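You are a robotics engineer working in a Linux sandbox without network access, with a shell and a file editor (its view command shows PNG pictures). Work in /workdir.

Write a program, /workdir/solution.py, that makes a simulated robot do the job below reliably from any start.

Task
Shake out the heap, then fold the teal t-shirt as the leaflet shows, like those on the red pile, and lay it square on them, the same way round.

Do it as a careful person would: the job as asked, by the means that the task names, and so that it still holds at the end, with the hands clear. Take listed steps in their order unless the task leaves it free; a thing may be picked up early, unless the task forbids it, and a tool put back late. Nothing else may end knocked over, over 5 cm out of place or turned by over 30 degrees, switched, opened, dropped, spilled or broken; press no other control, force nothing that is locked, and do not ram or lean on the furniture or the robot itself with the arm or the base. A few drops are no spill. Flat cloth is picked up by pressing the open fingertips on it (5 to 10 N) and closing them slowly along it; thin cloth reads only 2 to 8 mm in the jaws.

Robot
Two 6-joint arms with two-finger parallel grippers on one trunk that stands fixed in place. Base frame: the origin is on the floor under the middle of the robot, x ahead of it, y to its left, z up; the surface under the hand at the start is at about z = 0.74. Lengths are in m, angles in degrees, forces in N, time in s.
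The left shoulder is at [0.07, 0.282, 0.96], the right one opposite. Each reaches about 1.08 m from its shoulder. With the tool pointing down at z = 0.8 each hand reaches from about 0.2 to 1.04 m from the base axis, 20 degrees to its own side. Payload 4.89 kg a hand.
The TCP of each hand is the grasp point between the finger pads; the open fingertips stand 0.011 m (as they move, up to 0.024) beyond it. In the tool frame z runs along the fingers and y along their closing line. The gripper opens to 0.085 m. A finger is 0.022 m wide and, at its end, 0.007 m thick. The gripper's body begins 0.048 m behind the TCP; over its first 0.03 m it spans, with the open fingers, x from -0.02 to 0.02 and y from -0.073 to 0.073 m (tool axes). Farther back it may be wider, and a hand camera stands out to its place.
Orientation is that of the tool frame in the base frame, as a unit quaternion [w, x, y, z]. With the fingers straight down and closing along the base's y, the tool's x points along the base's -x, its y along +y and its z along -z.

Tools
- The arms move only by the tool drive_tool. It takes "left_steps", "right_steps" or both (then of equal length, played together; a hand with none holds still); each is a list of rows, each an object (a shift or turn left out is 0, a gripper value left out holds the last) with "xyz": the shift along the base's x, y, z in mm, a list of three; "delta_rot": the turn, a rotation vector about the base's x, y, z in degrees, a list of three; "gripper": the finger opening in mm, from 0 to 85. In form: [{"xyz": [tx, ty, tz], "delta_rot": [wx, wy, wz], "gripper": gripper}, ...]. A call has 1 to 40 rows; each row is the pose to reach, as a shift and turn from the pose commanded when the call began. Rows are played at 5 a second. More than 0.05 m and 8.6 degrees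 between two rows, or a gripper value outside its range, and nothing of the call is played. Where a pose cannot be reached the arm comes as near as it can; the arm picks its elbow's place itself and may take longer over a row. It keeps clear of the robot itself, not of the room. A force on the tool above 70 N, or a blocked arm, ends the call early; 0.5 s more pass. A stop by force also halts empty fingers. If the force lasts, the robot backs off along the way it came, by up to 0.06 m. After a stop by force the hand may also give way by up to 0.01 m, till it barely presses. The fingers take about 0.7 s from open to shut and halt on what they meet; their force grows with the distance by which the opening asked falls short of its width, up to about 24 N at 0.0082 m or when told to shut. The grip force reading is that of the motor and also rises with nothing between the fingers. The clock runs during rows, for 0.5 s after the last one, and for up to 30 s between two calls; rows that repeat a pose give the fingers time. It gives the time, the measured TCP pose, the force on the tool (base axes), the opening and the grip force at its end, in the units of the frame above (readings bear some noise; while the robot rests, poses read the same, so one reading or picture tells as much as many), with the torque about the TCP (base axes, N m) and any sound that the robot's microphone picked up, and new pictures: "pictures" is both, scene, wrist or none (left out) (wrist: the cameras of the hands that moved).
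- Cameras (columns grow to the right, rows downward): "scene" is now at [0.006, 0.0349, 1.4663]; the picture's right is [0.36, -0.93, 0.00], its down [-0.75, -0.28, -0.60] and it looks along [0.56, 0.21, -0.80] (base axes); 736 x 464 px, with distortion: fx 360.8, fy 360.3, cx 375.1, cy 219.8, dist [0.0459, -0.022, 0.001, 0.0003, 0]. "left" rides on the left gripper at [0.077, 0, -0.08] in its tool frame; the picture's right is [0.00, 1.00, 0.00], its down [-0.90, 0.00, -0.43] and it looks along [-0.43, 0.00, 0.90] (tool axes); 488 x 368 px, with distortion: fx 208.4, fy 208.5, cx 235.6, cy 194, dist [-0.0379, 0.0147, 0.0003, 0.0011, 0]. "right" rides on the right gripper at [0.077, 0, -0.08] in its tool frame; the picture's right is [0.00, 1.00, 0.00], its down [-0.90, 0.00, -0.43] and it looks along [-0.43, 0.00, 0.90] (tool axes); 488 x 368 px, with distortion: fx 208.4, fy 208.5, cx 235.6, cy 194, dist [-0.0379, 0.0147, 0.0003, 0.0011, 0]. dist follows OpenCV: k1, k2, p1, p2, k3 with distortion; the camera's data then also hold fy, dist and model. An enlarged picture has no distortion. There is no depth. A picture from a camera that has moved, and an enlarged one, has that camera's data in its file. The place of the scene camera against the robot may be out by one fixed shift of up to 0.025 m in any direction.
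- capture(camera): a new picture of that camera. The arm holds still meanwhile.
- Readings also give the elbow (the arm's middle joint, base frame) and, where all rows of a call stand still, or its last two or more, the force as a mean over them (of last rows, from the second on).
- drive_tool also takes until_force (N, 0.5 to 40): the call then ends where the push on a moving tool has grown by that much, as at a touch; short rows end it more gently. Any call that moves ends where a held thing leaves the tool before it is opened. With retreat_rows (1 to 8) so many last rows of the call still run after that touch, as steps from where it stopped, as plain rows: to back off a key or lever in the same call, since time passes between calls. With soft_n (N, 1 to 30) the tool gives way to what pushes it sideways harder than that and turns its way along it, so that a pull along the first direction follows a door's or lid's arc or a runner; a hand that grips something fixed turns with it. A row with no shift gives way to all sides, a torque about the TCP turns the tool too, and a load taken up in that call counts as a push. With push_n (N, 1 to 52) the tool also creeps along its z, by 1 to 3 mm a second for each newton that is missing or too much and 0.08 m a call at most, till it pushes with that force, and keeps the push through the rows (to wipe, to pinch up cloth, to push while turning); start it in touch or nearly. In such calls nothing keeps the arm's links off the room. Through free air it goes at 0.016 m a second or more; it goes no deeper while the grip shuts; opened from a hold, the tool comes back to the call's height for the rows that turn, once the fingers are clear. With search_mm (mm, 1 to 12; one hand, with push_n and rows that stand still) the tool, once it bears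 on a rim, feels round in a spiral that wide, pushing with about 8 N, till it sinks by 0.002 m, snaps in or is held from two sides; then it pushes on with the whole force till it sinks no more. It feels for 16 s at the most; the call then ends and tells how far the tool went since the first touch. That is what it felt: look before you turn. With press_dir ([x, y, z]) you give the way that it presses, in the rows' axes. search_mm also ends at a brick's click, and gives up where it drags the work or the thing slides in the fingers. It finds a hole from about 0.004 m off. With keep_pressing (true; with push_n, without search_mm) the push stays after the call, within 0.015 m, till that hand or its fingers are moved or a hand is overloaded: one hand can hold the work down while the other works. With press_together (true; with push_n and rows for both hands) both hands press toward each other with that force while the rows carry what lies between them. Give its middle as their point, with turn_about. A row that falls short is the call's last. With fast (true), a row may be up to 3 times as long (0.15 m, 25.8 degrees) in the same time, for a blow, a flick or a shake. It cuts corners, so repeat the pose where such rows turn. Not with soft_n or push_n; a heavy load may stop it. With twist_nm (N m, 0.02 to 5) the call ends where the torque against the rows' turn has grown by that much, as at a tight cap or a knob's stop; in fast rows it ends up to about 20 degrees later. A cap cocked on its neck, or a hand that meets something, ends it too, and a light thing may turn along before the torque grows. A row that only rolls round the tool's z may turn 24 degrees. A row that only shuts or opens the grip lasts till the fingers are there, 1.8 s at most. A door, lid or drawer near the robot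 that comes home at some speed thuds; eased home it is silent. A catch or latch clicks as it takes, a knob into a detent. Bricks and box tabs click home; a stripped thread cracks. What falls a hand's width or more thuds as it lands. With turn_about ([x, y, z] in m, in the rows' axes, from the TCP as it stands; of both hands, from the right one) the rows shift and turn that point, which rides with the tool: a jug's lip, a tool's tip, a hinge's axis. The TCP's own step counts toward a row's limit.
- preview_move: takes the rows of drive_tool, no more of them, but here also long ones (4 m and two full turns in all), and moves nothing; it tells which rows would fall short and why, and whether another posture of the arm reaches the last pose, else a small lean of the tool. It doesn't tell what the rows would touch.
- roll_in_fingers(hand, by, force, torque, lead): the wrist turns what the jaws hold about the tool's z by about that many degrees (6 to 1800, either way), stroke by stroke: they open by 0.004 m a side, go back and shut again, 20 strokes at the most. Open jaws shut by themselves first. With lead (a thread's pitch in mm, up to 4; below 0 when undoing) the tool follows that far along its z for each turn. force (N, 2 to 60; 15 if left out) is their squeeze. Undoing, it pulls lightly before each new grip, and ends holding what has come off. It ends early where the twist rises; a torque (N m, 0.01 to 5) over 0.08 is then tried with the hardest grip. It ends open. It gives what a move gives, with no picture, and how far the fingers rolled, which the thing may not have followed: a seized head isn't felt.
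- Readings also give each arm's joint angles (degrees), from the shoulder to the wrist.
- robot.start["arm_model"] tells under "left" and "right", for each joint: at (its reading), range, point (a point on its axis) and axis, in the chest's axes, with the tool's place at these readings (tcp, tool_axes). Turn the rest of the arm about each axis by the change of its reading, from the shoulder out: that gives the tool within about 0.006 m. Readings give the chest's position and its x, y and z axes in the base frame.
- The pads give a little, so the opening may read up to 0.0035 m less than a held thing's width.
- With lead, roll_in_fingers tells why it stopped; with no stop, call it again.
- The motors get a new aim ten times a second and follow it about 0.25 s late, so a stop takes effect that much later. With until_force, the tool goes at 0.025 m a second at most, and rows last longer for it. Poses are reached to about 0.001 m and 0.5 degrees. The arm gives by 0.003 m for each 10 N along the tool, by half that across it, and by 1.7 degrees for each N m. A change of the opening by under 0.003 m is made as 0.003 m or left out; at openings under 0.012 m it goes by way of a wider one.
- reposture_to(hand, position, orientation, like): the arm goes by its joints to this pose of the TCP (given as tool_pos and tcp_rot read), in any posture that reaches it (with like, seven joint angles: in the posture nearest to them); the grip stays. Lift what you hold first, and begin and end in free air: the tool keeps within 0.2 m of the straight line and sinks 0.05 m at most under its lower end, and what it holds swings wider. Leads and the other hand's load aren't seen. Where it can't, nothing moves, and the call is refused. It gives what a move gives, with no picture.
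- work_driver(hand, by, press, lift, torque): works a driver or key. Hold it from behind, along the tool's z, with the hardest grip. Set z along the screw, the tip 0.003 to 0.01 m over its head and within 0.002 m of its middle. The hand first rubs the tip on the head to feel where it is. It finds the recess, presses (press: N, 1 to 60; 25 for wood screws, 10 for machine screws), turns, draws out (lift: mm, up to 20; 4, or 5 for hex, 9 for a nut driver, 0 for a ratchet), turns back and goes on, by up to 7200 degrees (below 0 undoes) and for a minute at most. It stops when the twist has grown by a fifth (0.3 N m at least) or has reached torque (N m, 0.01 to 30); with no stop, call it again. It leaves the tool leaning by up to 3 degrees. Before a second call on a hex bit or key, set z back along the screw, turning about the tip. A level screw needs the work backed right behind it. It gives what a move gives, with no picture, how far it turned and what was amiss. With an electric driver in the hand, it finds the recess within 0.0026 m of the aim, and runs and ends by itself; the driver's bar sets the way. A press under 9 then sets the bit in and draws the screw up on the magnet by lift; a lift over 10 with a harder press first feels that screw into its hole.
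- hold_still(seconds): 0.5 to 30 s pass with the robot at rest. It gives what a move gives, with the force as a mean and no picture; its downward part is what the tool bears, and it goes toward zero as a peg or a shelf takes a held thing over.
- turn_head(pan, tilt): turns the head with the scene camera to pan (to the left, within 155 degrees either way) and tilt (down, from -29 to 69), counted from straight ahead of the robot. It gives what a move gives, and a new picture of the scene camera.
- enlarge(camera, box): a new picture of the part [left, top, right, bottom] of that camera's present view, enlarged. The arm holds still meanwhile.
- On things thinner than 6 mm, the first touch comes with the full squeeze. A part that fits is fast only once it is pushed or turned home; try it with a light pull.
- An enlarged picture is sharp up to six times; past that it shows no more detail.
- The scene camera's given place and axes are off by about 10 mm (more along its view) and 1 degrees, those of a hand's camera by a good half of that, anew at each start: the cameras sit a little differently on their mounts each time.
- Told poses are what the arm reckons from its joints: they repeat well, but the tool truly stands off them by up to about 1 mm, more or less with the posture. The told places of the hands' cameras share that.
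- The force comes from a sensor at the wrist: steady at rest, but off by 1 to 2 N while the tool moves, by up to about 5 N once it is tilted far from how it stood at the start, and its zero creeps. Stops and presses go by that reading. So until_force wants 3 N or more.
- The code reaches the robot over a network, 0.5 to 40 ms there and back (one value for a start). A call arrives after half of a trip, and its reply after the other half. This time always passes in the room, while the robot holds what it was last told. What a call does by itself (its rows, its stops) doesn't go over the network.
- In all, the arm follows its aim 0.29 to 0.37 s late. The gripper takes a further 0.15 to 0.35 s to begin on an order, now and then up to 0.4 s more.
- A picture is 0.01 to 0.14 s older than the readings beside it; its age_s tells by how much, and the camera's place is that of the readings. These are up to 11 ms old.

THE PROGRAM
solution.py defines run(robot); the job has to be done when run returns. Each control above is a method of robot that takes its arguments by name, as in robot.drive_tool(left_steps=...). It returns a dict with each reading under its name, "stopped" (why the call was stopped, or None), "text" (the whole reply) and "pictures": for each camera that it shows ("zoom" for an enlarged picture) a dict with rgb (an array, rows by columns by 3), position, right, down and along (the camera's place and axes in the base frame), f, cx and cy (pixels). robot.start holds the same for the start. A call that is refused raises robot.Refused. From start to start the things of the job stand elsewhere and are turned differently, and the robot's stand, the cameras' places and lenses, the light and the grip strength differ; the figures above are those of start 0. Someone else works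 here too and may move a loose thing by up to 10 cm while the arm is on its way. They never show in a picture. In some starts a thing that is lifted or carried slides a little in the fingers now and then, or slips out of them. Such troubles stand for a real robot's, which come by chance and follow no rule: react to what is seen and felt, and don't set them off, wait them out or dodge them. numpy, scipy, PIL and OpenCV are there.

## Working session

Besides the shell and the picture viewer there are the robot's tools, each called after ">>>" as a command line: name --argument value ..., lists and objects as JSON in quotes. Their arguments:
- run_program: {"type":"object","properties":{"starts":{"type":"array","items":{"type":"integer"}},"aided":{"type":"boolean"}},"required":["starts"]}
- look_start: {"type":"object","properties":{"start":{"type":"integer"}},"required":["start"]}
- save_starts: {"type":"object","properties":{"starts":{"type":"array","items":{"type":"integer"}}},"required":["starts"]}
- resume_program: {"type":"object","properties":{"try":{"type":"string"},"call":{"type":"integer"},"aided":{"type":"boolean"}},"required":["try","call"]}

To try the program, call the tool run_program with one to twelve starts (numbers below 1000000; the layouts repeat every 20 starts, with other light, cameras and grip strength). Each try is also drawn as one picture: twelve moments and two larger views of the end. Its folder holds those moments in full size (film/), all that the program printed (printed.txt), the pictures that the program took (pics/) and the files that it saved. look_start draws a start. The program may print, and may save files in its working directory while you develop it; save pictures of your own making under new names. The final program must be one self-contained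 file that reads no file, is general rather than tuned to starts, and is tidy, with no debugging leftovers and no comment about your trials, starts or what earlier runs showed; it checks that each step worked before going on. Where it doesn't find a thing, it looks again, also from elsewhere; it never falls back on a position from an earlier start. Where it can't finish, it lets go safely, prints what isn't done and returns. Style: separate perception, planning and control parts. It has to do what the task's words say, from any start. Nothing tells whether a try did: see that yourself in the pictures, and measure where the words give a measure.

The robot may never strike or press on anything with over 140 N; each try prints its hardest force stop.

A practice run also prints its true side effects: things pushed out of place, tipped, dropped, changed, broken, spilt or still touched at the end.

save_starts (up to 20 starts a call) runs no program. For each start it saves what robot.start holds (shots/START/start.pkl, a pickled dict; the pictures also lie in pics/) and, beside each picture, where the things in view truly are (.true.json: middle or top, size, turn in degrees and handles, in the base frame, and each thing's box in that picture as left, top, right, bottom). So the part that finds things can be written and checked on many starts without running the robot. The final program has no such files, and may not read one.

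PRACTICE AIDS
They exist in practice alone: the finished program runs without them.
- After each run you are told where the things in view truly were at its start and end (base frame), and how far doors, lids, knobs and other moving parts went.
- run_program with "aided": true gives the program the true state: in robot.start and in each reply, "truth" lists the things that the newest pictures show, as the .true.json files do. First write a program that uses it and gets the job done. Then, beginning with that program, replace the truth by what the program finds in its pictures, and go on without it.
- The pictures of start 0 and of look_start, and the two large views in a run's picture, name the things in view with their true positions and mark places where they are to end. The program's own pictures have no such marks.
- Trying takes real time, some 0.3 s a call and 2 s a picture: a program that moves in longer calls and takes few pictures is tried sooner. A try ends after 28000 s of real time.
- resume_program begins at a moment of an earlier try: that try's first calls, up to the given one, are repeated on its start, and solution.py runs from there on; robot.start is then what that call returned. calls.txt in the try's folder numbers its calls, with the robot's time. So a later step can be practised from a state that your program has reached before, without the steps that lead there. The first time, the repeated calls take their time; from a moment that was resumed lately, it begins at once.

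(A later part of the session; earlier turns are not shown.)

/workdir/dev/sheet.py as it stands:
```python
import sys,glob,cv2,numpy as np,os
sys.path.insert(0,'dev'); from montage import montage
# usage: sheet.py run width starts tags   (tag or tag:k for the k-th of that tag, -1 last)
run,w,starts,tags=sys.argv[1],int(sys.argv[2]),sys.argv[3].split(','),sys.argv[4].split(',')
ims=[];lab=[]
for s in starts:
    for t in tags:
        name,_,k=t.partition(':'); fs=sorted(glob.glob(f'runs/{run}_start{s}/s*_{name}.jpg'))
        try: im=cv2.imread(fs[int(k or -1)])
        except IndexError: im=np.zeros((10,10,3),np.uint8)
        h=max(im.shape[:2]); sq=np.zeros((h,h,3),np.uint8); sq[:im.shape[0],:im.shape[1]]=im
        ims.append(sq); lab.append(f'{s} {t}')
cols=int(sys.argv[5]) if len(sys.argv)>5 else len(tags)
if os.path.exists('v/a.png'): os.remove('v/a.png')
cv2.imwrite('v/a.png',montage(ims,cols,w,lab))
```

>>> run_program --starts '[21,23,25,26,28,30,32,33,34,36,37,39]' --aided true

```text
start 21: the program ran to its end; ended at 143 s after 87 calls; force stops 0; side effects: none; picture: runs/016_start21/film.png
truly, at the start (base frame, m): teal t-shirt middle [0.553, -0.088, 0.742], its own corners (two of the hem, then the upper outer ends) [[0.322, -0.255, 0.742], [0.321, 0.078, 0.742], [0.667, 0.165, 0.743], [0.669, -0.34, 0.743]], the middle of its top edge [0.756, -0.087, 0.742], 100% lying open; t-shirt leaflet middle [0.868, -0.47, 0.873], turned -83.0 degrees; folded red t-shirt middle [0.461, -0.497, 0.771], turned -103.0 degrees; folded red t-shirt middle [0.471, -0.498, 0.75], turned -106.0 degrees
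truly, at the end (base frame, m): teal t-shirt middle [0.445, -0.496, 0.794], its own corners (two of the hem, then the upper outer ends) [[0.541, -0.477, 0.789], [0.525, -0.556, 0.794], [0.479, -0.45, 0.792], [0.457, -0.556, 0.8]], the middle of its top edge [0.552, -0.525, 0.783], 27% lying open

start 23: the program ran to its end; ended at 114 s after 71 calls; force stops 0; side effects: shirt is still touched; picture: runs/016_start23/film.png
truly, at the start (base frame, m): teal t-shirt middle [0.46, 0.047, 0.742], its own corners (two of the hem, then the upper outer ends) [[0.23, -0.121, 0.742], [0.227, 0.212, 0.742], [0.573, 0.3, 0.743], [0.577, -0.205, 0.743]], the middle of its top edge [0.663, 0.048, 0.742], 100% lying open; t-shirt leaflet middle [0.771, -0.389, 0.873], turned -95.0 degrees; folded red t-shirt middle [0.354, -0.37, 0.771], turned -94.0 degrees; folded red t-shirt middle [0.364, -0.371, 0.75], turned -96.0 degrees
truly, at the end (base frame, m): teal t-shirt middle [0.251, -0.271, 0.905], its own corners (two of the hem, then the upper outer ends) [[0.3, -0.25, 0.939], [0.309, -0.302, 0.937], [0.242, -0.231, 0.933], [0.246, -0.31, 0.931]], the middle of its top edge [0.302, -0.288, 0.933], 14% lying open; folded red t-shirt middle [0.354, -0.37, 0.771], turned -94.0 degrees

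start 25: the program ran to its end; ended at 140 s after 87 calls; force stops 0; side effects: none; picture: runs/016_start25/film.png
truly, at the start (base frame, m): teal t-shirt middle [0.455, 0.058, 0.742], its own corners (two of the hem, then the upper outer ends) [[0.22, -0.104, 0.742], [0.227, 0.229, 0.742], [0.575, 0.308, 0.743], [0.565, -0.197, 0.743]], the middle of its top edge [0.658, 0.054, 0.742], 100% lying open; t-shirt leaflet middle [0.766, -0.338, 0.873], turned -95.0 degrees; folded red t-shirt middle [0.46, -0.363, 0.771], turned -87.0 degrees; folded red t-shirt middle [0.471, -0.357, 0.75], turned -90.0 degrees
truly, at the end (base frame, m): teal t-shirt middle [0.447, -0.362, 0.793], its own corners (two of the hem, then the upper outer ends) [[0.535, -0.33, 0.792], [0.544, -0.397, 0.79], [0.475, -0.309, 0.791], [0.47, -0.421, 0.797]], the middle of its top edge [0.563, -0.356, 0.788], 28% lying open

start 26: the program ran to its end; ended at 167 s after 97 calls; force stops 0; side effects: none; picture: runs/016_start26/film.png
truly, at the start (base frame, m): teal t-shirt middle [0.458, -0.068, 0.742], its own corners (two of the hem, then the upper outer ends) [[0.225, -0.232, 0.742], [0.229, 0.101, 0.742], [0.576, 0.183, 0.743], [0.57, -0.322, 0.743]], the middle of its top edge [0.661, -0.07, 0.742], 100% lying open; t-shirt leaflet middle [0.783, -0.426, 0.873], turned -85.0 degrees; folded red t-shirt middle [0.396, -0.538, 0.771], turned -84.0 degrees; folded red t-shirt middle [0.408, -0.529, 0.75], turned -87.0 degrees
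truly, at the end (base frame, m): teal t-shirt middle [0.382, -0.54, 0.795], its own corners (two of the hem, then the upper outer ends) [[0.468, -0.501, 0.792], [0.475, -0.56, 0.796], [0.379, -0.488, 0.794], [0.401, -0.596, 0.795]], the middle of its top edge [0.489, -0.527, 0.789], 26% lying open
truly, parts that move: door lever turns from 0 (shut) to 40 (open) degrees: -0 at the start, -0 to -0 on the way, -0 at the end

start 28: the program ran to its end; ended at 155 s after 93 calls; force stops 0; side effects: none; picture: runs/016_start28/film.png
truly, at the start (base frame, m): teal t-shirt middle [0.434, 0.023, 0.742], its own corners (two of the hem, then the upper outer ends) [[0.204, -0.145, 0.742], [0.201, 0.188, 0.742], [0.547, 0.276, 0.743], [0.551, -0.229, 0.743]], the middle of its top edge [0.637, 0.024, 0.742], 100% lying open; t-shirt leaflet middle [0.78, -0.375, 0.873], turned -87.0 degrees; folded red t-shirt middle [0.363, -0.369, 0.771], turned -91.0 degrees; folded red t-shirt middle [0.373, -0.367, 0.75], turned -94.0 degrees
truly, at the end (base frame, m): teal t-shirt middle [0.352, -0.368, 0.795], its own corners (two of the hem, then the upper outer ends) [[0.426, -0.352, 0.79], [0.436, -0.406, 0.796], [0.378, -0.314, 0.791], [0.378, -0.421, 0.798]], the middle of its top edge [0.442, -0.371, 0.783], 27% lying open

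start 30: the program ran to its end; ended at 111 s after 71 calls; force stops 0; side effects: shirt is still touched; picture: runs/016_start30/film.png
truly, at the start (base frame, m): teal t-shirt middle [0.459, 0.037, 0.742], its own corners (two of the hem, then the upper outer ends) [[0.228, -0.13, 0.742], [0.227, 0.203, 0.742], [0.573, 0.29, 0.743], [0.575, -0.215, 0.743]], the middle of its top edge [0.662, 0.038, 0.742], 100% lying open; t-shirt leaflet middle [0.768, -0.398, 0.873], turned -89.0 degrees; folded red t-shirt middle [0.364, -0.341, 0.771], turned -95.0 degrees; folded red t-shirt middle [0.374, -0.343, 0.75], turned -98.0 degrees
truly, at the end (base frame, m): teal t-shirt middle [0.252, -0.27, 0.899], its own corners (two of the hem, then the upper outer ends) [[0.304, -0.256, 0.937], [0.312, -0.302, 0.933], [0.254, -0.233, 0.924], [0.249, -0.301, 0.924]], the middle of its top edge [0.304, -0.286, 0.941], 13% lying open; folded red t-shirt middle [0.364, -0.341, 0.771], turned -95.0 degrees; folded red t-shirt middle [0.374, -0.343, 0.75], turned -98.0 degrees

start 32: the program ran to its end; ended at 168 s after 97 calls; force stops 0; side effects: none; picture: runs/016_start32/film.png
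truly, at the start (base frame, m): teal t-shirt middle [0.455, 0.024, 0.742], its own corners (two of the hem, then the upper outer ends) [[0.225, -0.144, 0.742], [0.222, 0.189, 0.742], [0.568, 0.277, 0.743], [0.572, -0.227, 0.743]], the middle of its top edge [0.658, 0.026, 0.742], 100% lying open; t-shirt leaflet middle [0.771, -0.384, 0.873], turned -85.0 degrees; folded red t-shirt middle [0.448, -0.404, 0.771], turned -91.0 degrees; folded red t-shirt middle [0.458, -0.401, 0.75], turned -93.0 degrees
truly, at the end (base frame, m): teal t-shirt middle [0.435, -0.405, 0.795], its own corners (two of the hem, then the upper outer ends) [[0.516, -0.374, 0.79], [0.517, -0.436, 0.792], [0.45, -0.352, 0.791], [0.457, -0.459, 0.797]], the middle of its top edge [0.546, -0.407, 0.791], 27% lying open

start 33: the program ran to its end; ended at 163 s after 104 calls; force stops 0; side effects: none; picture: runs/016_start33/film.png
truly, at the start (base frame, m): teal t-shirt middle [0.461, 0.057, 0.742], its own corners (two of the hem, then the upper outer ends) [[0.23, -0.111, 0.742], [0.229, 0.222, 0.742], [0.575, 0.31, 0.743], [0.577, -0.195, 0.743]], the middle of its top edge [0.664, 0.058, 0.742], 100% lying open; t-shirt leaflet middle [0.797, -0.307, 0.873], turned -89.0 degrees; folded red t-shirt middle [0.389, -0.342, 0.771], turned -70.0 degrees; folded red t-shirt middle [0.397, -0.333, 0.75], turned -73.0 degrees
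truly, at the end (base frame, m): teal t-shirt middle [0.373, -0.348, 0.796], its own corners (two of the hem, then the upper outer ends) [[0.459, -0.301, 0.792], [0.462, -0.365, 0.792], [0.37, -0.293, 0.791], [0.404, -0.376, 0.8]], the middle of its top edge [0.474, -0.311, 0.806], 26% lying open

start 34: the program ran to its end; ended at 169 s after 97 calls; force stops 0; side effects: none; picture: runs/016_start34/film.png
truly, at the start (base frame, m): teal t-shirt middle [0.557, 0.06, 0.742], its own corners (two of the hem, then the upper outer ends) [[0.322, -0.102, 0.742], [0.329, 0.231, 0.742], [0.677, 0.31, 0.743], [0.667, -0.195, 0.743]], the middle of its top edge [0.76, 0.056, 0.742], 100% lying open; folded red t-shirt middle [0.538, -0.348, 0.771], turned -73.0 degrees; folded red t-shirt middle [0.547, -0.337, 0.75], turned -75.0 degrees; t-shirt leaflet middle [0.837, -0.371, 0.873], turned -90.0 degrees
truly, at the end (base frame, m): teal t-shirt middle [0.521, -0.348, 0.795], its own corners (two of the hem, then the upper outer ends) [[0.6, -0.304, 0.791], [0.623, -0.363, 0.792], [0.496, -0.258, 0.794], [0.553, -0.386, 0.795]], the middle of its top edge [0.629, -0.33, 0.783], 25% lying open

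start 36: the program ran to its end; ended at 160 s after 97 calls; force stops 0; side effects: none; picture: runs/016_start36/film.png
truly, at the start (base frame, m): teal t-shirt middle [0.462, 0.057, 0.742], its own corners (two of the hem, then the upper outer ends) [[0.229, -0.107, 0.742], [0.232, 0.226, 0.742], [0.58, 0.308, 0.743], [0.574, -0.197, 0.743]], the middle of its top edge [0.665, 0.055, 0.742], 100% lying open; folded red t-shirt middle [0.453, -0.395, 0.771], turned -65.0 degrees; t-shirt leaflet middle [0.757, -0.397, 0.873], turned -94.0 degrees; folded red t-shirt middle [0.46, -0.389, 0.75], turned -68.0 degrees
truly, at the end (base frame, m): teal t-shirt middle [0.437, -0.405, 0.794], its own corners (two of the hem, then the upper outer ends) [[0.508, -0.336, 0.792], [0.531, -0.395, 0.793], [0.418, -0.361, 0.793], [0.473, -0.448, 0.797]], the middle of its top edge [0.534, -0.359, 0.794], 27% lying open

start 37: the program ran to its end; ended at 164 s after 97 calls; force stops 0; side effects: none; picture: runs/016_start37/film.png
truly, at the start (base frame, m): teal t-shirt middle [0.494, 0.066, 0.742], its own corners (two of the hem, then the upper outer ends) [[0.263, -0.101, 0.742], [0.262, 0.232, 0.742], [0.608, 0.319, 0.743], [0.61, -0.186, 0.743]], the middle of its top edge [0.697, 0.067, 0.742], 100% lying open; folded red t-shirt middle [0.56, -0.373, 0.771], turned -60.0 degrees; folded red t-shirt middle [0.566, -0.369, 0.75], turned -63.0 degrees; t-shirt leaflet middle [0.84, -0.349, 0.873], turned -92.0 degrees
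truly, at the end (base frame, m): teal t-shirt middle [0.549, -0.378, 0.795], its own corners (two of the hem, then the upper outer ends) [[0.61, -0.308, 0.791], [0.645, -0.356, 0.791], [0.539, -0.319, 0.791], [0.593, -0.41, 0.796]], the middle of its top edge [0.646, -0.323, 0.8], 27% lying open

start 39: the program ran to its end; ended at 176 s after 100 calls; force stops 0; side effects: shirt is still touched; picture: runs/016_start39/film.png
truly, at the start (base frame, m): teal t-shirt middle [0.497, -0.014, 0.742], its own corners (two of the hem, then the upper outer ends) [[0.257, -0.168, 0.742], [0.275, 0.165, 0.742], [0.625, 0.232, 0.743], [0.598, -0.272, 0.743]], the middle of its top edge [0.7, -0.025, 0.742], 100% lying open; folded red t-shirt middle [0.401, -0.394, 0.771], turned -94.0 degrees; folded red t-shirt middle [0.411, -0.395, 0.75], turned -97.0 degrees; t-shirt leaflet middle [0.812, -0.453, 0.873], turned -88.0 degrees
truly, at the end (base frame, m): teal t-shirt middle [0.495, -0.089, 1.234], its own corners (two of the hem, then the upper outer ends) [[0.581, -0.058, 1.191], [0.486, -0.127, 1.061], [0.59, -0.059, 1.243], [0.544, -0.08, 1.102]], the middle of its top edge [0.507, -0.076, 1.171], 11% lying open
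```

```bash
cd /workdir; for s in 23 30; do grep -B4 -A1 '!! turn' runs/016_start$s/log.txt | cut -c1-520; done; S=21,23,25,26,28,30,32,33,34,36,37,39; for s in ${S//,/ }; do echo "== $s $(head -1 runs/016_start$s/log.txt | cut -c50-)"; grep -E "ONPILE|POINTS|^!!|^   Box" runs/016_start$s/log.txt | sed -E 's/np.float64//g; s/Box\(frame=Frame\(origin=array//; s/(\.[0-9]{3})[0-9]+/\1/g' | cut -c1-200; done; python dev/sheet.py 016 320 $S end:-1 4
```

```text
   (Frame(origin=array([0.655, 0.037]), angle=np.float64(4.449999999999989)), Hold(half=np.float64(0.07143267156398239), depth=np.float64(0.1533163248306006)))
  #69 enlarge TRUE [[0.473, 0.052, 0.747], [0.471, -0.006, 0.746], [0.53, 0.087, 0.752], [0.535, -0.032, 0.746]] [0.443, 0.02, 0.742] top 0.781 open 0.27 box [[0.426, 0.074, 0.745], [0.458, -0.059, 0.754], [0.66, -0.056, 0.759], [0.647, 0.13, 0.759]]
  #70 drive t=110.1 r=1327 l[0.573, 0.121, 1.009] F[0.2, -2.1, -0.1] o6.0 g29.5 r[0.587, -0.059, 1.01] F[-0.5, 0.3, 0.7] o5.6 g29.6
  #71 drive t=114.0 r=1410 l[0.277, -0.195, 0.965] F[0.1, 0.3, 1.5] o6.0 g29.6 r[0.274, -0.357, 0.964] F[1.0, 0.2, 1.3] o5.6 g29.8 >> right hand out of reach, approached as far as the arm can: row 17 (row 17: the arm would meet the robot's body; short by 0.02 m and 0.0 degrees)
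!! turn a hand did not get where it had to go
TIME UP
   (Frame(origin=array([0.655, 0.028]), angle=np.float64(-0.5500000000000114)), Hold(half=np.float64(0.07508229284781336), depth=np.float64(0.15352178443409553)))
  #69 enlarge TRUE [[0.474, 0.062, 0.747], [0.469, -0.006, 0.746], [0.531, 0.083, 0.752], [0.533, -0.026, 0.747]] [0.443, 0.028, 0.742] top 0.783 open 0.28 box [[0.445, 0.1, 0.746], [0.451, -0.052, 0.747], [0.654, -0.065, 0.76], [0.656, 0.119, 0.76]]
  #70 drive t=107.2 r=1375 l[0.581, 0.122, 1.009] F[2.0, 1.2, 0.9] o4.4 g35.2 r[0.579, -0.065, 1.009] F[-1.0, 0.6, 0.7] o5.7 g34.7
  #71 drive t=111.5 r=1467 l[0.28, -0.198, 0.965] F[3.5, 2.5, 1.0] o4.4 g34.7 r[0.273, -0.35, 0.966] F[1.6, 0.7, 1.5] o5.7 g34.8 >> right hand out of reach, approached as far as the arm can: row 18 (row 18: the arm would meet the robot's body; short by 0.038 m and 0.0 degrees)
!! turn a hand did not get where it had to go
TIME UP
== 21 }
   ([ 0.675, -0.096]), angle=(15.270)), length=(0.219), width=(0.187)) beyond 0.004 crease 0.000 True
   ([0.536, 0.032]), angle=(184.95)), length=(0.239), width=(0.179)) beyond 0.005 crease 0.005 True
   ([0.536, 0.032]), angle=(184.45)), length=(0.240), width=(0.179)) beyond 0.004 crease 0.006 True
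  ONPILE laid box [[-104.0, -99.0], [81.0, -89.0], [68.0, 95.0], [-109.0, 89.0]] neck [90. -6.] hem [[75.0, 36.0], [77.0, -44.0]] top 0.835
  ONPILE slipped box [[-104.0, -99.0], [85.0, -79.0], [69.0, 100.0], [-110.0, 89.0]] neck [92. -0.] hem [[76.0, 37.0], [78.0, -38.0]] top 0.823
  POINTS [array([ 0.042, -0.052]), array([ 0.036, -0.056])] EXT [-114.  107. -103.   99.]
  ONPILE endhead box [[-105.0, -99.0], [91.0, -88.0], [69.0, 101.0], [-110.0, 88.0]] neck [97. -8.] hem [[76.0, 36.0], [78.0, -45.0]] top 0.815
== 23 2, 'LAY_TOUCH': 0.01, 'TWIST_BACK': 6, 'SQUARING': False, 'PACKET_SLACK': 0.001}
   ([0.532, 0.045]), angle=(1.682)), length=(0.222), width=(0.179)) beyond 0.004 crease 0.000 True
   ([0.536, 0.027]), angle=(184.45)), length=(0.238), width=(0.179)) beyond 0.004 crease 0.000 True
   ([0.536, 0.027]), angle=(184.45)), length=(0.238), width=(0.179)) beyond 0.004 crease 0.000 True
!! turn a hand did not get where it had to go
== 25 2, 'LAY_TOUCH': 0.005, 'TWIST_BACK': 16, 'SQUARING': True, 'TWIST_LAG': 14}
   ([0.529, 0.058]), angle=(-2.723)), length=(0.224), width=(0.181)) beyond 0.003 crease 0.000 True
   ([0.539, 0.036]), angle=(180.140)), length=(0.242), width=(0.180)) beyond 0.004 crease 0.000 True
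   ([0.539, 0.036]), angle=(180.140)), length=(0.242), width=(0.180)) beyond 0.004 crease 0.000 True
  ONPILE laid box [[-105.0, 98.0], [-104.0, -91.0], [75.0, -93.0], [76.0, 96.0]] neck [100.  -1.] hem [[80.0, 31.0], [82.0, -39.0]] top 0.824
  ONPILE slipped box [[-106.0, 98.0], [-104.0, -91.0], [80.0, -91.0], [78.0, 91.0]] neck [99.  2.] hem [[77.0, 25.0], [81.0, -37.0]] top 0.819
  POINTS [array([ 0.034, -0.06 ]), array([ 0.056, -0.038])] EXT [-106.  107.  -90.   91.]
  ONPILE endhead box [[-106.0, 98.0], [-105.0, -90.0], [95.0, -86.0], [98.0, 82.0]] neck [105.  -2.] hem [[78.0, 26.0], [83.0, -41.0]] top 0.813
== 26 }
   ([ 0.578, -0.073]), angle=(12.505)), length=(0.218), width=(0.184)) beyond 0.005 crease 0.000 True
   ([0.536, 0.034]), angle=(179.45)), length=(0.234), width=(0.179)) beyond 0.005 crease 0.000 True
   ([0.536, 0.034]), angle=(179.45)), length=(0.234), width=(0.178)) beyond 0.005 crease 0.000 True
  ONPILE laid box [[-100.0, 90.0], [-99.0, -98.0], [76.0, -87.0], [74.0, 90.0]] neck [68. -8.] hem [[76.0, 26.0], [78.0, -38.0]] top 0.826
  ONPILE slipped box [[-101.0, 90.0], [-100.0, -98.0], [77.0, -81.0], [75.0, 95.0]] neck [67. -8.] hem [[74.0, 27.0], [76.0, -28.0]] top 0.825
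  POINTS [array([ 0.04 , -0.026]), array([ 0.038, -0.034])] EXT [-100.   98.  -98.   91.]
  POINTS [array([ 0.048, -0.046]), array([ 0.046, -0.05 ])] EXT [-100.  102.  -98.   91.]
  ONPILE endhead box [[-101.0, 90.0], [-100.0, -98.0], [94.0, -80.0], [88.0, 84.0]] neck [94. -1.] hem [[75.0, 27.0], [76.0, -32.0]] top 0.821
== 28 , 'LAY_TOUCH': 0.015, 'TWIST_BACK': 16, 'SQUARING': False, 'TWIST_LAG': 14}
   ([0.517, 0.029]), angle=(-8.996)), length=(0.228), width=(0.183)) beyond 0.003 crease 0.000 True
   ([0.534, 0.032]), angle=(178.95)), length=(0.248), width=(0.181)) beyond 0.004 crease 0.000 True
   ([0.534, 0.032]), angle=(178.95)), length=(0.248), width=(0.181)) beyond 0.004 crease 0.000 True
  ONPILE laid box [[-107.0, -89.0], [68.0, -95.0], [96.0, 74.0], [-90.0, 99.0]] neck [75. -1.] hem [[64.0, 22.0], [76.0, -42.0]] top 0.825
  ONPILE slipped box [[-107.0, -89.0], [71.0, -99.0], [103.0, 62.0], [-90.0, 99.0]] neck [77. -3.] hem [[64.0, 14.0], [77.0, -44.0]] top 0.825
  POINTS [array([ 0.044, -0.064]), array([ 0.032, -0.074])] EXT [-106.  102.  -99.   97.]
  POINTS [array([ 0.034, -0.024]), array([ 0.028, -0.064])] EXT [-105.  102.  -97.   97.]
  ONPILE endhead box [[-107.0, -89.0], [73.0, -99.0], [102.0, 82.0], [-91.0, 99.0]] neck [81. -1.] hem [[65.0, 18.0], [76.0, -36.0]] top 0.821
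!! inspect the shirt did not lie square on the pile
!! turn the shirt did not lie square on the pile
== 30 2, 'LAY_TOUCH': 0.005, 'TWIST_BACK': 20, 'SQUARING': True, 'SQUARING_Z': -0.003, 'TWIST_LAG': 16}
   ([0.542, 0.038]), angle=(-3.284)), length=(0.220), width=(0.183)) beyond 0.003 crease 0.000 True
   ([0.537, 0.029]), angle=(179.45)), length=(0.236), width=(0.182)) beyond 0.006 crease 0.000 True
   ([0.537, 0.029]), angle=(179.45)), length=(0.236), width=(0.182)) beyond 0.006 crease 0.000 True
!! turn a hand did not get where it had to go
== 32 2}
   ([0.551, 0.035]), angle=(-9.160)), length=(0.227), width=(0.184)) beyond 0.003 crease 0.000 True
   ([0.536, 0.031]), angle=(176.45)), length=(0.246), width=(0.180)) beyond 0.004 crease 0.000 True
   ([0.536, 0.031]), angle=(176.45)), length=(0.246), width=(0.180)) beyond 0.004 crease 0.000 True
  ONPILE laid box [[-99.0, 94.0], [-108.0, -93.0], [67.0, -92.0], [69.0, 93.0]] neck [69.  8.] hem [[69.0, 27.0], [71.0, -42.0]] top 0.836
  ONPILE slipped box [[-99.0, 93.0], [-107.0, -93.0], [79.0, -83.0], [72.0, 96.0]] neck [69.  8.] hem [[69.0, 30.0], [71.0, -30.0]] top 0.822
  POINTS [array([ 0.038, -0.032]), array([ 0.038, -0.03 ])] EXT [-111.  109.  -99.   96.]
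  POINTS [array([ 0.046, -0.044]), array([ 0.044, -0.046])] EXT [-110.  114.  -99.   96.]
  ONPILE endhead box [[-100.0, 93.0], [-107.0, -93.0], [101.0, -80.0], [98.0, 82.0]] neck [99. -3.] hem [[69.0, 30.0], [70.0, -32.0]] top 0.819
== 33 2, 'LAY_TOUCH': 0.015, 'TWIST_BACK': 16, 'SQUARING': True, 'PACKET_SLACK': 0.005}
   ([0.554, 0.052]), angle=(2.620)), length=(0.221), width=(0.179)) beyond 0.003 crease 0.000 True
   ([0.537, 0.06 ]), angle=(178.400)), length=(0.235), width=(0.178)) beyond 0.007 crease 0.000 True
   ([0.547, 0.06 ]), angle=(179.900)), length=(0.234), width=(0.178)) beyond 0.009 crease 0.000 True
   ([0.547, 0.06 ]), angle=(180.400)), length=(0.234), width=(0.178)) beyond 0.008 crease 0.000 True
  ONPILE laid box [[-96.0, 96.0], [-103.0, -92.0], [71.0, -91.0], [87.0, 84.0]] neck [ 76. -19.] hem [[84.0, 17.0], [63.0, -44.0]] top 0.828
  ONPILE slipped box [[-96.0, 96.0], [-105.0, -92.0], [73.0, -93.0], [89.0, 76.0]] neck [ 76. -21.] hem [[82.0, 11.0], [62.0, -44.0]] top 0.826
  POINTS [array([ 0.052, -0.022]), array([ 0.038, -0.038])] EXT [-110.  105. -100.   99.]
  POINTS [array([ 0.052, -0.034]), array([ 0.04, -0.05])] EXT [-112.  105. -100.   99.]
  ONPILE endhead box [[-96.0, 95.0], [-107.0, -93.0], [68.0, -103.0], [92.0, 76.0]] neck [92. -3.] hem [[82.0, 12.0], [62.0, -49.0]] top 0.819
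== 34 2, 'LAY_TOUCH': 0.01, 'TWIST_BACK': 10, 'SQUARING': True, 'SQUARING_V': 0.098}
   ([0.626, 0.053]), angle=(0.119)), length=(0.219), width=(0.175)) beyond 0.013 crease 0.000 True
   ([0.536, 0.031]), angle=(183.95)), length=(0.239), width=(0.176)) beyond 0.013 crease 0.000 True
   ([0.536, 0.03 ]), angle=(183.95)), length=(0.239), width=(0.176)) beyond 0.013 crease 0.000 True
  ONPILE laid box [[-102.0, 88.0], [-103.0, -87.0], [77.0, -79.0], [74.0, 84.0]] neck [ 77. -28.] hem [[74.0, 19.0], [77.0, -50.0]] top 0.828
  ONPILE slipped box [[-103.0, 88.0], [-103.0, -87.0], [85.0, -78.0], [76.0, 88.0]] neck [ 76. -24.] hem [[74.0, 22.0], [76.0, -40.0]] top 0.827
  POINTS [array([ 0.032, -0.03 ]), array([ 0.026, -0.04 ])] EXT [-110.  111.  -90.   99.]
  POINTS [array([ 0.044, -0.04 ]), array([ 0.034, -0.052])] EXT [-110.  111.  -90.   99.]
  ONPILE endhead box [[-104.0, 88.0], [-103.0, -87.0], [85.0, -88.0], [94.0, 78.0]] neck [ 94. -11.] hem [[74.0, 22.0], [78.0, -41.0]] top 0.82
== 36 2}
   ([0.535, 0.056]), angle=(-0.973)), length=(0.223), width=(0.183)) beyond 0.003 crease 0.000 True
   ([0.535, 0.028]), angle=(177.95)), length=(0.237), width=(0.180)) beyond 0.003 crease 0.000 True
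   ([0.534, 0.028]), angle=(177.95)), length=(0.237), width=(0.180)) beyond 0.003 crease 0.000 True
  ONPILE laid box [[-98.0, 94.0], [-113.0, -95.0], [73.0, -95.0], [73.0, 96.0]] neck [82. -0.] hem [[77.0, 31.0], [72.0, -41.0]] top 0.826
  ONPILE slipped box [[-98.0, 94.0], [-114.0, -95.0], [75.0, -86.0], [74.0, 96.0]] neck [80. -0.] hem [[76.0, 28.0], [70.0, -32.0]] top 0.826
  POINTS [array([ 0.036, -0.044]), array([ 0.038, -0.042])] EXT [-114.  100.  -99.   94.]
  POINTS [array([ 0.036, -0.048]), array([ 0.038, -0.044])] EXT [-114.  101.  -99.   94.]
  ONPILE endhead box [[-98.0, 94.0], [-114.0, -95.0], [81.0, -90.0], [76.0, 94.0]] neck [91. -3.] hem [[77.0, 29.0], [73.0, -35.0]] top 0.821
== 37 }
   ([0.565, 0.066]), angle=(-0.498)), length=(0.219), width=(0.182)) beyond 0.004 crease 0.000 True
   ([0.536, 0.03 ]), angle=(179.45)), length=(0.242), width=(0.179)) beyond 0.005 crease 0.000 True
   ([0.536, 0.03 ]), angle=(178.95)), length=(0.242), width=(0.179)) beyond 0.005 crease 0.000 True
  ONPILE laid box [[-100.0, 94.0], [-101.0, -94.0], [76.0, -93.0], [81.0, 85.0]] neck [76. 18.] hem [[75.0, 27.0], [79.0, -34.0]] top 0.834
  ONPILE slipped box [[-101.0, 95.0], [-97.0, -94.0], [87.0, -79.0], [79.0, 97.0]] neck [82. 20.] hem [[77.0, 32.0], [82.0, -24.0]] top 0.826
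  POINTS [array([ 0.044, -0.022]), array([ 0.036, -0.028])] EXT [-109.  107.  -99.   98.]
  POINTS [array([ 0.048, -0.028]), array([ 0.036, -0.038])] EXT [-108.  110.  -99.   98.]
  ONPILE endhead box [[-102.0, 94.0], [-97.0, -94.0], [86.0, -84.0], [91.0, 88.0]] neck [101.   1.] hem [[77.0, 32.0], [83.0, -27.0]] top 0.819
== 39 }
   ([ 0.596, -0.002]), angle=(-9.652)), length=(0.221), width=(0.196)) beyond 0.018 crease 0.000 False
!! lay_by_hem the shirt was not in the fingers after a pinch
!! step the shirt was not in the fingers after a pinch
```

View /workdir/v/a.png

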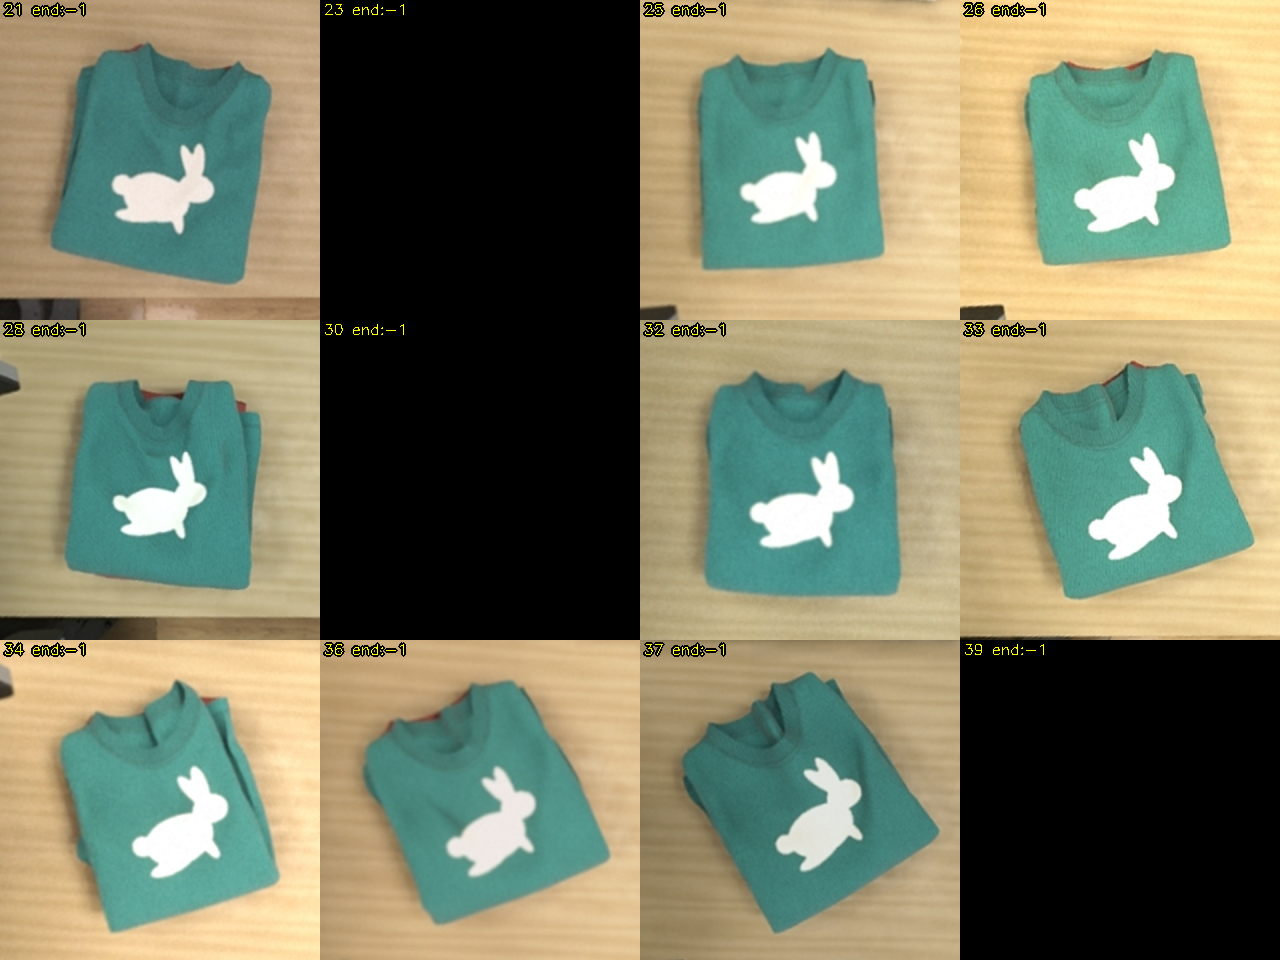

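```bash
cd /workdir && for s in 21 23 25 26 28 30 32 33 34 36 37 39; do echo "$s $(sed -n '/> fold_hem/,/> step/p' runs/016_start$s/log.txt | head -12| grep -oE ' o[0-9]\.[0-9]+ g[0-9.]+' | grep -v o0.0 | tr '\n' ' ') $(grep 'fit \[-1, 1\]' runs/016_start$s/log.txt | head -1 | cut -c14-)"; done; python dev/sheet.py 016 300 21,26,28,32,34,39 side:0,side:1,packet:0,twist:0,held,laid 6
```

```text
21  o3.5 g39.8  o5.9 g17.6  o3.2 g39.8  o4.9 g40.1   misfit 0.0058 tucked [] [ 0.313 -0.093] 0.8
23  o6.0 g16.6  o3.2 g30.1  o4.4 g29.8  o3.2 g30.3   misfit 0.0058 tucked [] [0.218 0.044] 0.7
25  o4.9 g28.1  o4.1 g10.3  o4.1 g27.8  o4.1 g10.1   misfit 0.0059 tucked [] [0.215 0.062] -0.7
26  o4.5 g9.6  o6.3 g18.0  o4.5 g9.5  o3.9 g33.6   misfit 0.0054 tucked [] [ 0.22  -0.068] 0.0
28  o4.3 g20.2  o3.6 g3.8  o3.6 g20.2  o3.1 g3.0   misfit 0.0061 tucked [] [0.191 0.021] 0.5
30  o3.2 g34.5  o5.3 g34.8  o3.2 g34.7  o4.4 g34.8   misfit 0.0057 tucked [] [0.221 0.033] 0.7
32  o4.8 g32.8  o3.2 g6.5  o4.3 g33.2  o2.9 g4.6   misfit 0.0070 tucked [] [0.216 0.024] 0.3
33  o3.5 g32.4  o3.5 g32.9  o3.2 g32.9  o3.2 g32.4   misfit 0.0060 tucked [] [0.222 0.054] 0.6
34  o3.6 g11.8  o3.2 g8.4  o3.2 g11.4  o2.8 g5.8   misfit 0.0159 tucked [] [0.315 0.061] -1.4
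36  o4.8 g33.0  o6.1 g17.5  o4.4 g32.3  o4.8 g32.4   misfit 0.0059 tucked [] [0.223 0.06 ] -0.5
37  o6.3 g13.5  o4.8 g16.7  o4.5 g26.7  o4.8 g16.7   misfit 0.0057 tucked [] [0.254 0.062] 1.0
39  o4.0 g21.8  o4.4 g21.4  o3.2 g21.7  o4.0 g21.8   misfit 0.0051 tucked [] [ 0.258 -0.007] -2.2
```

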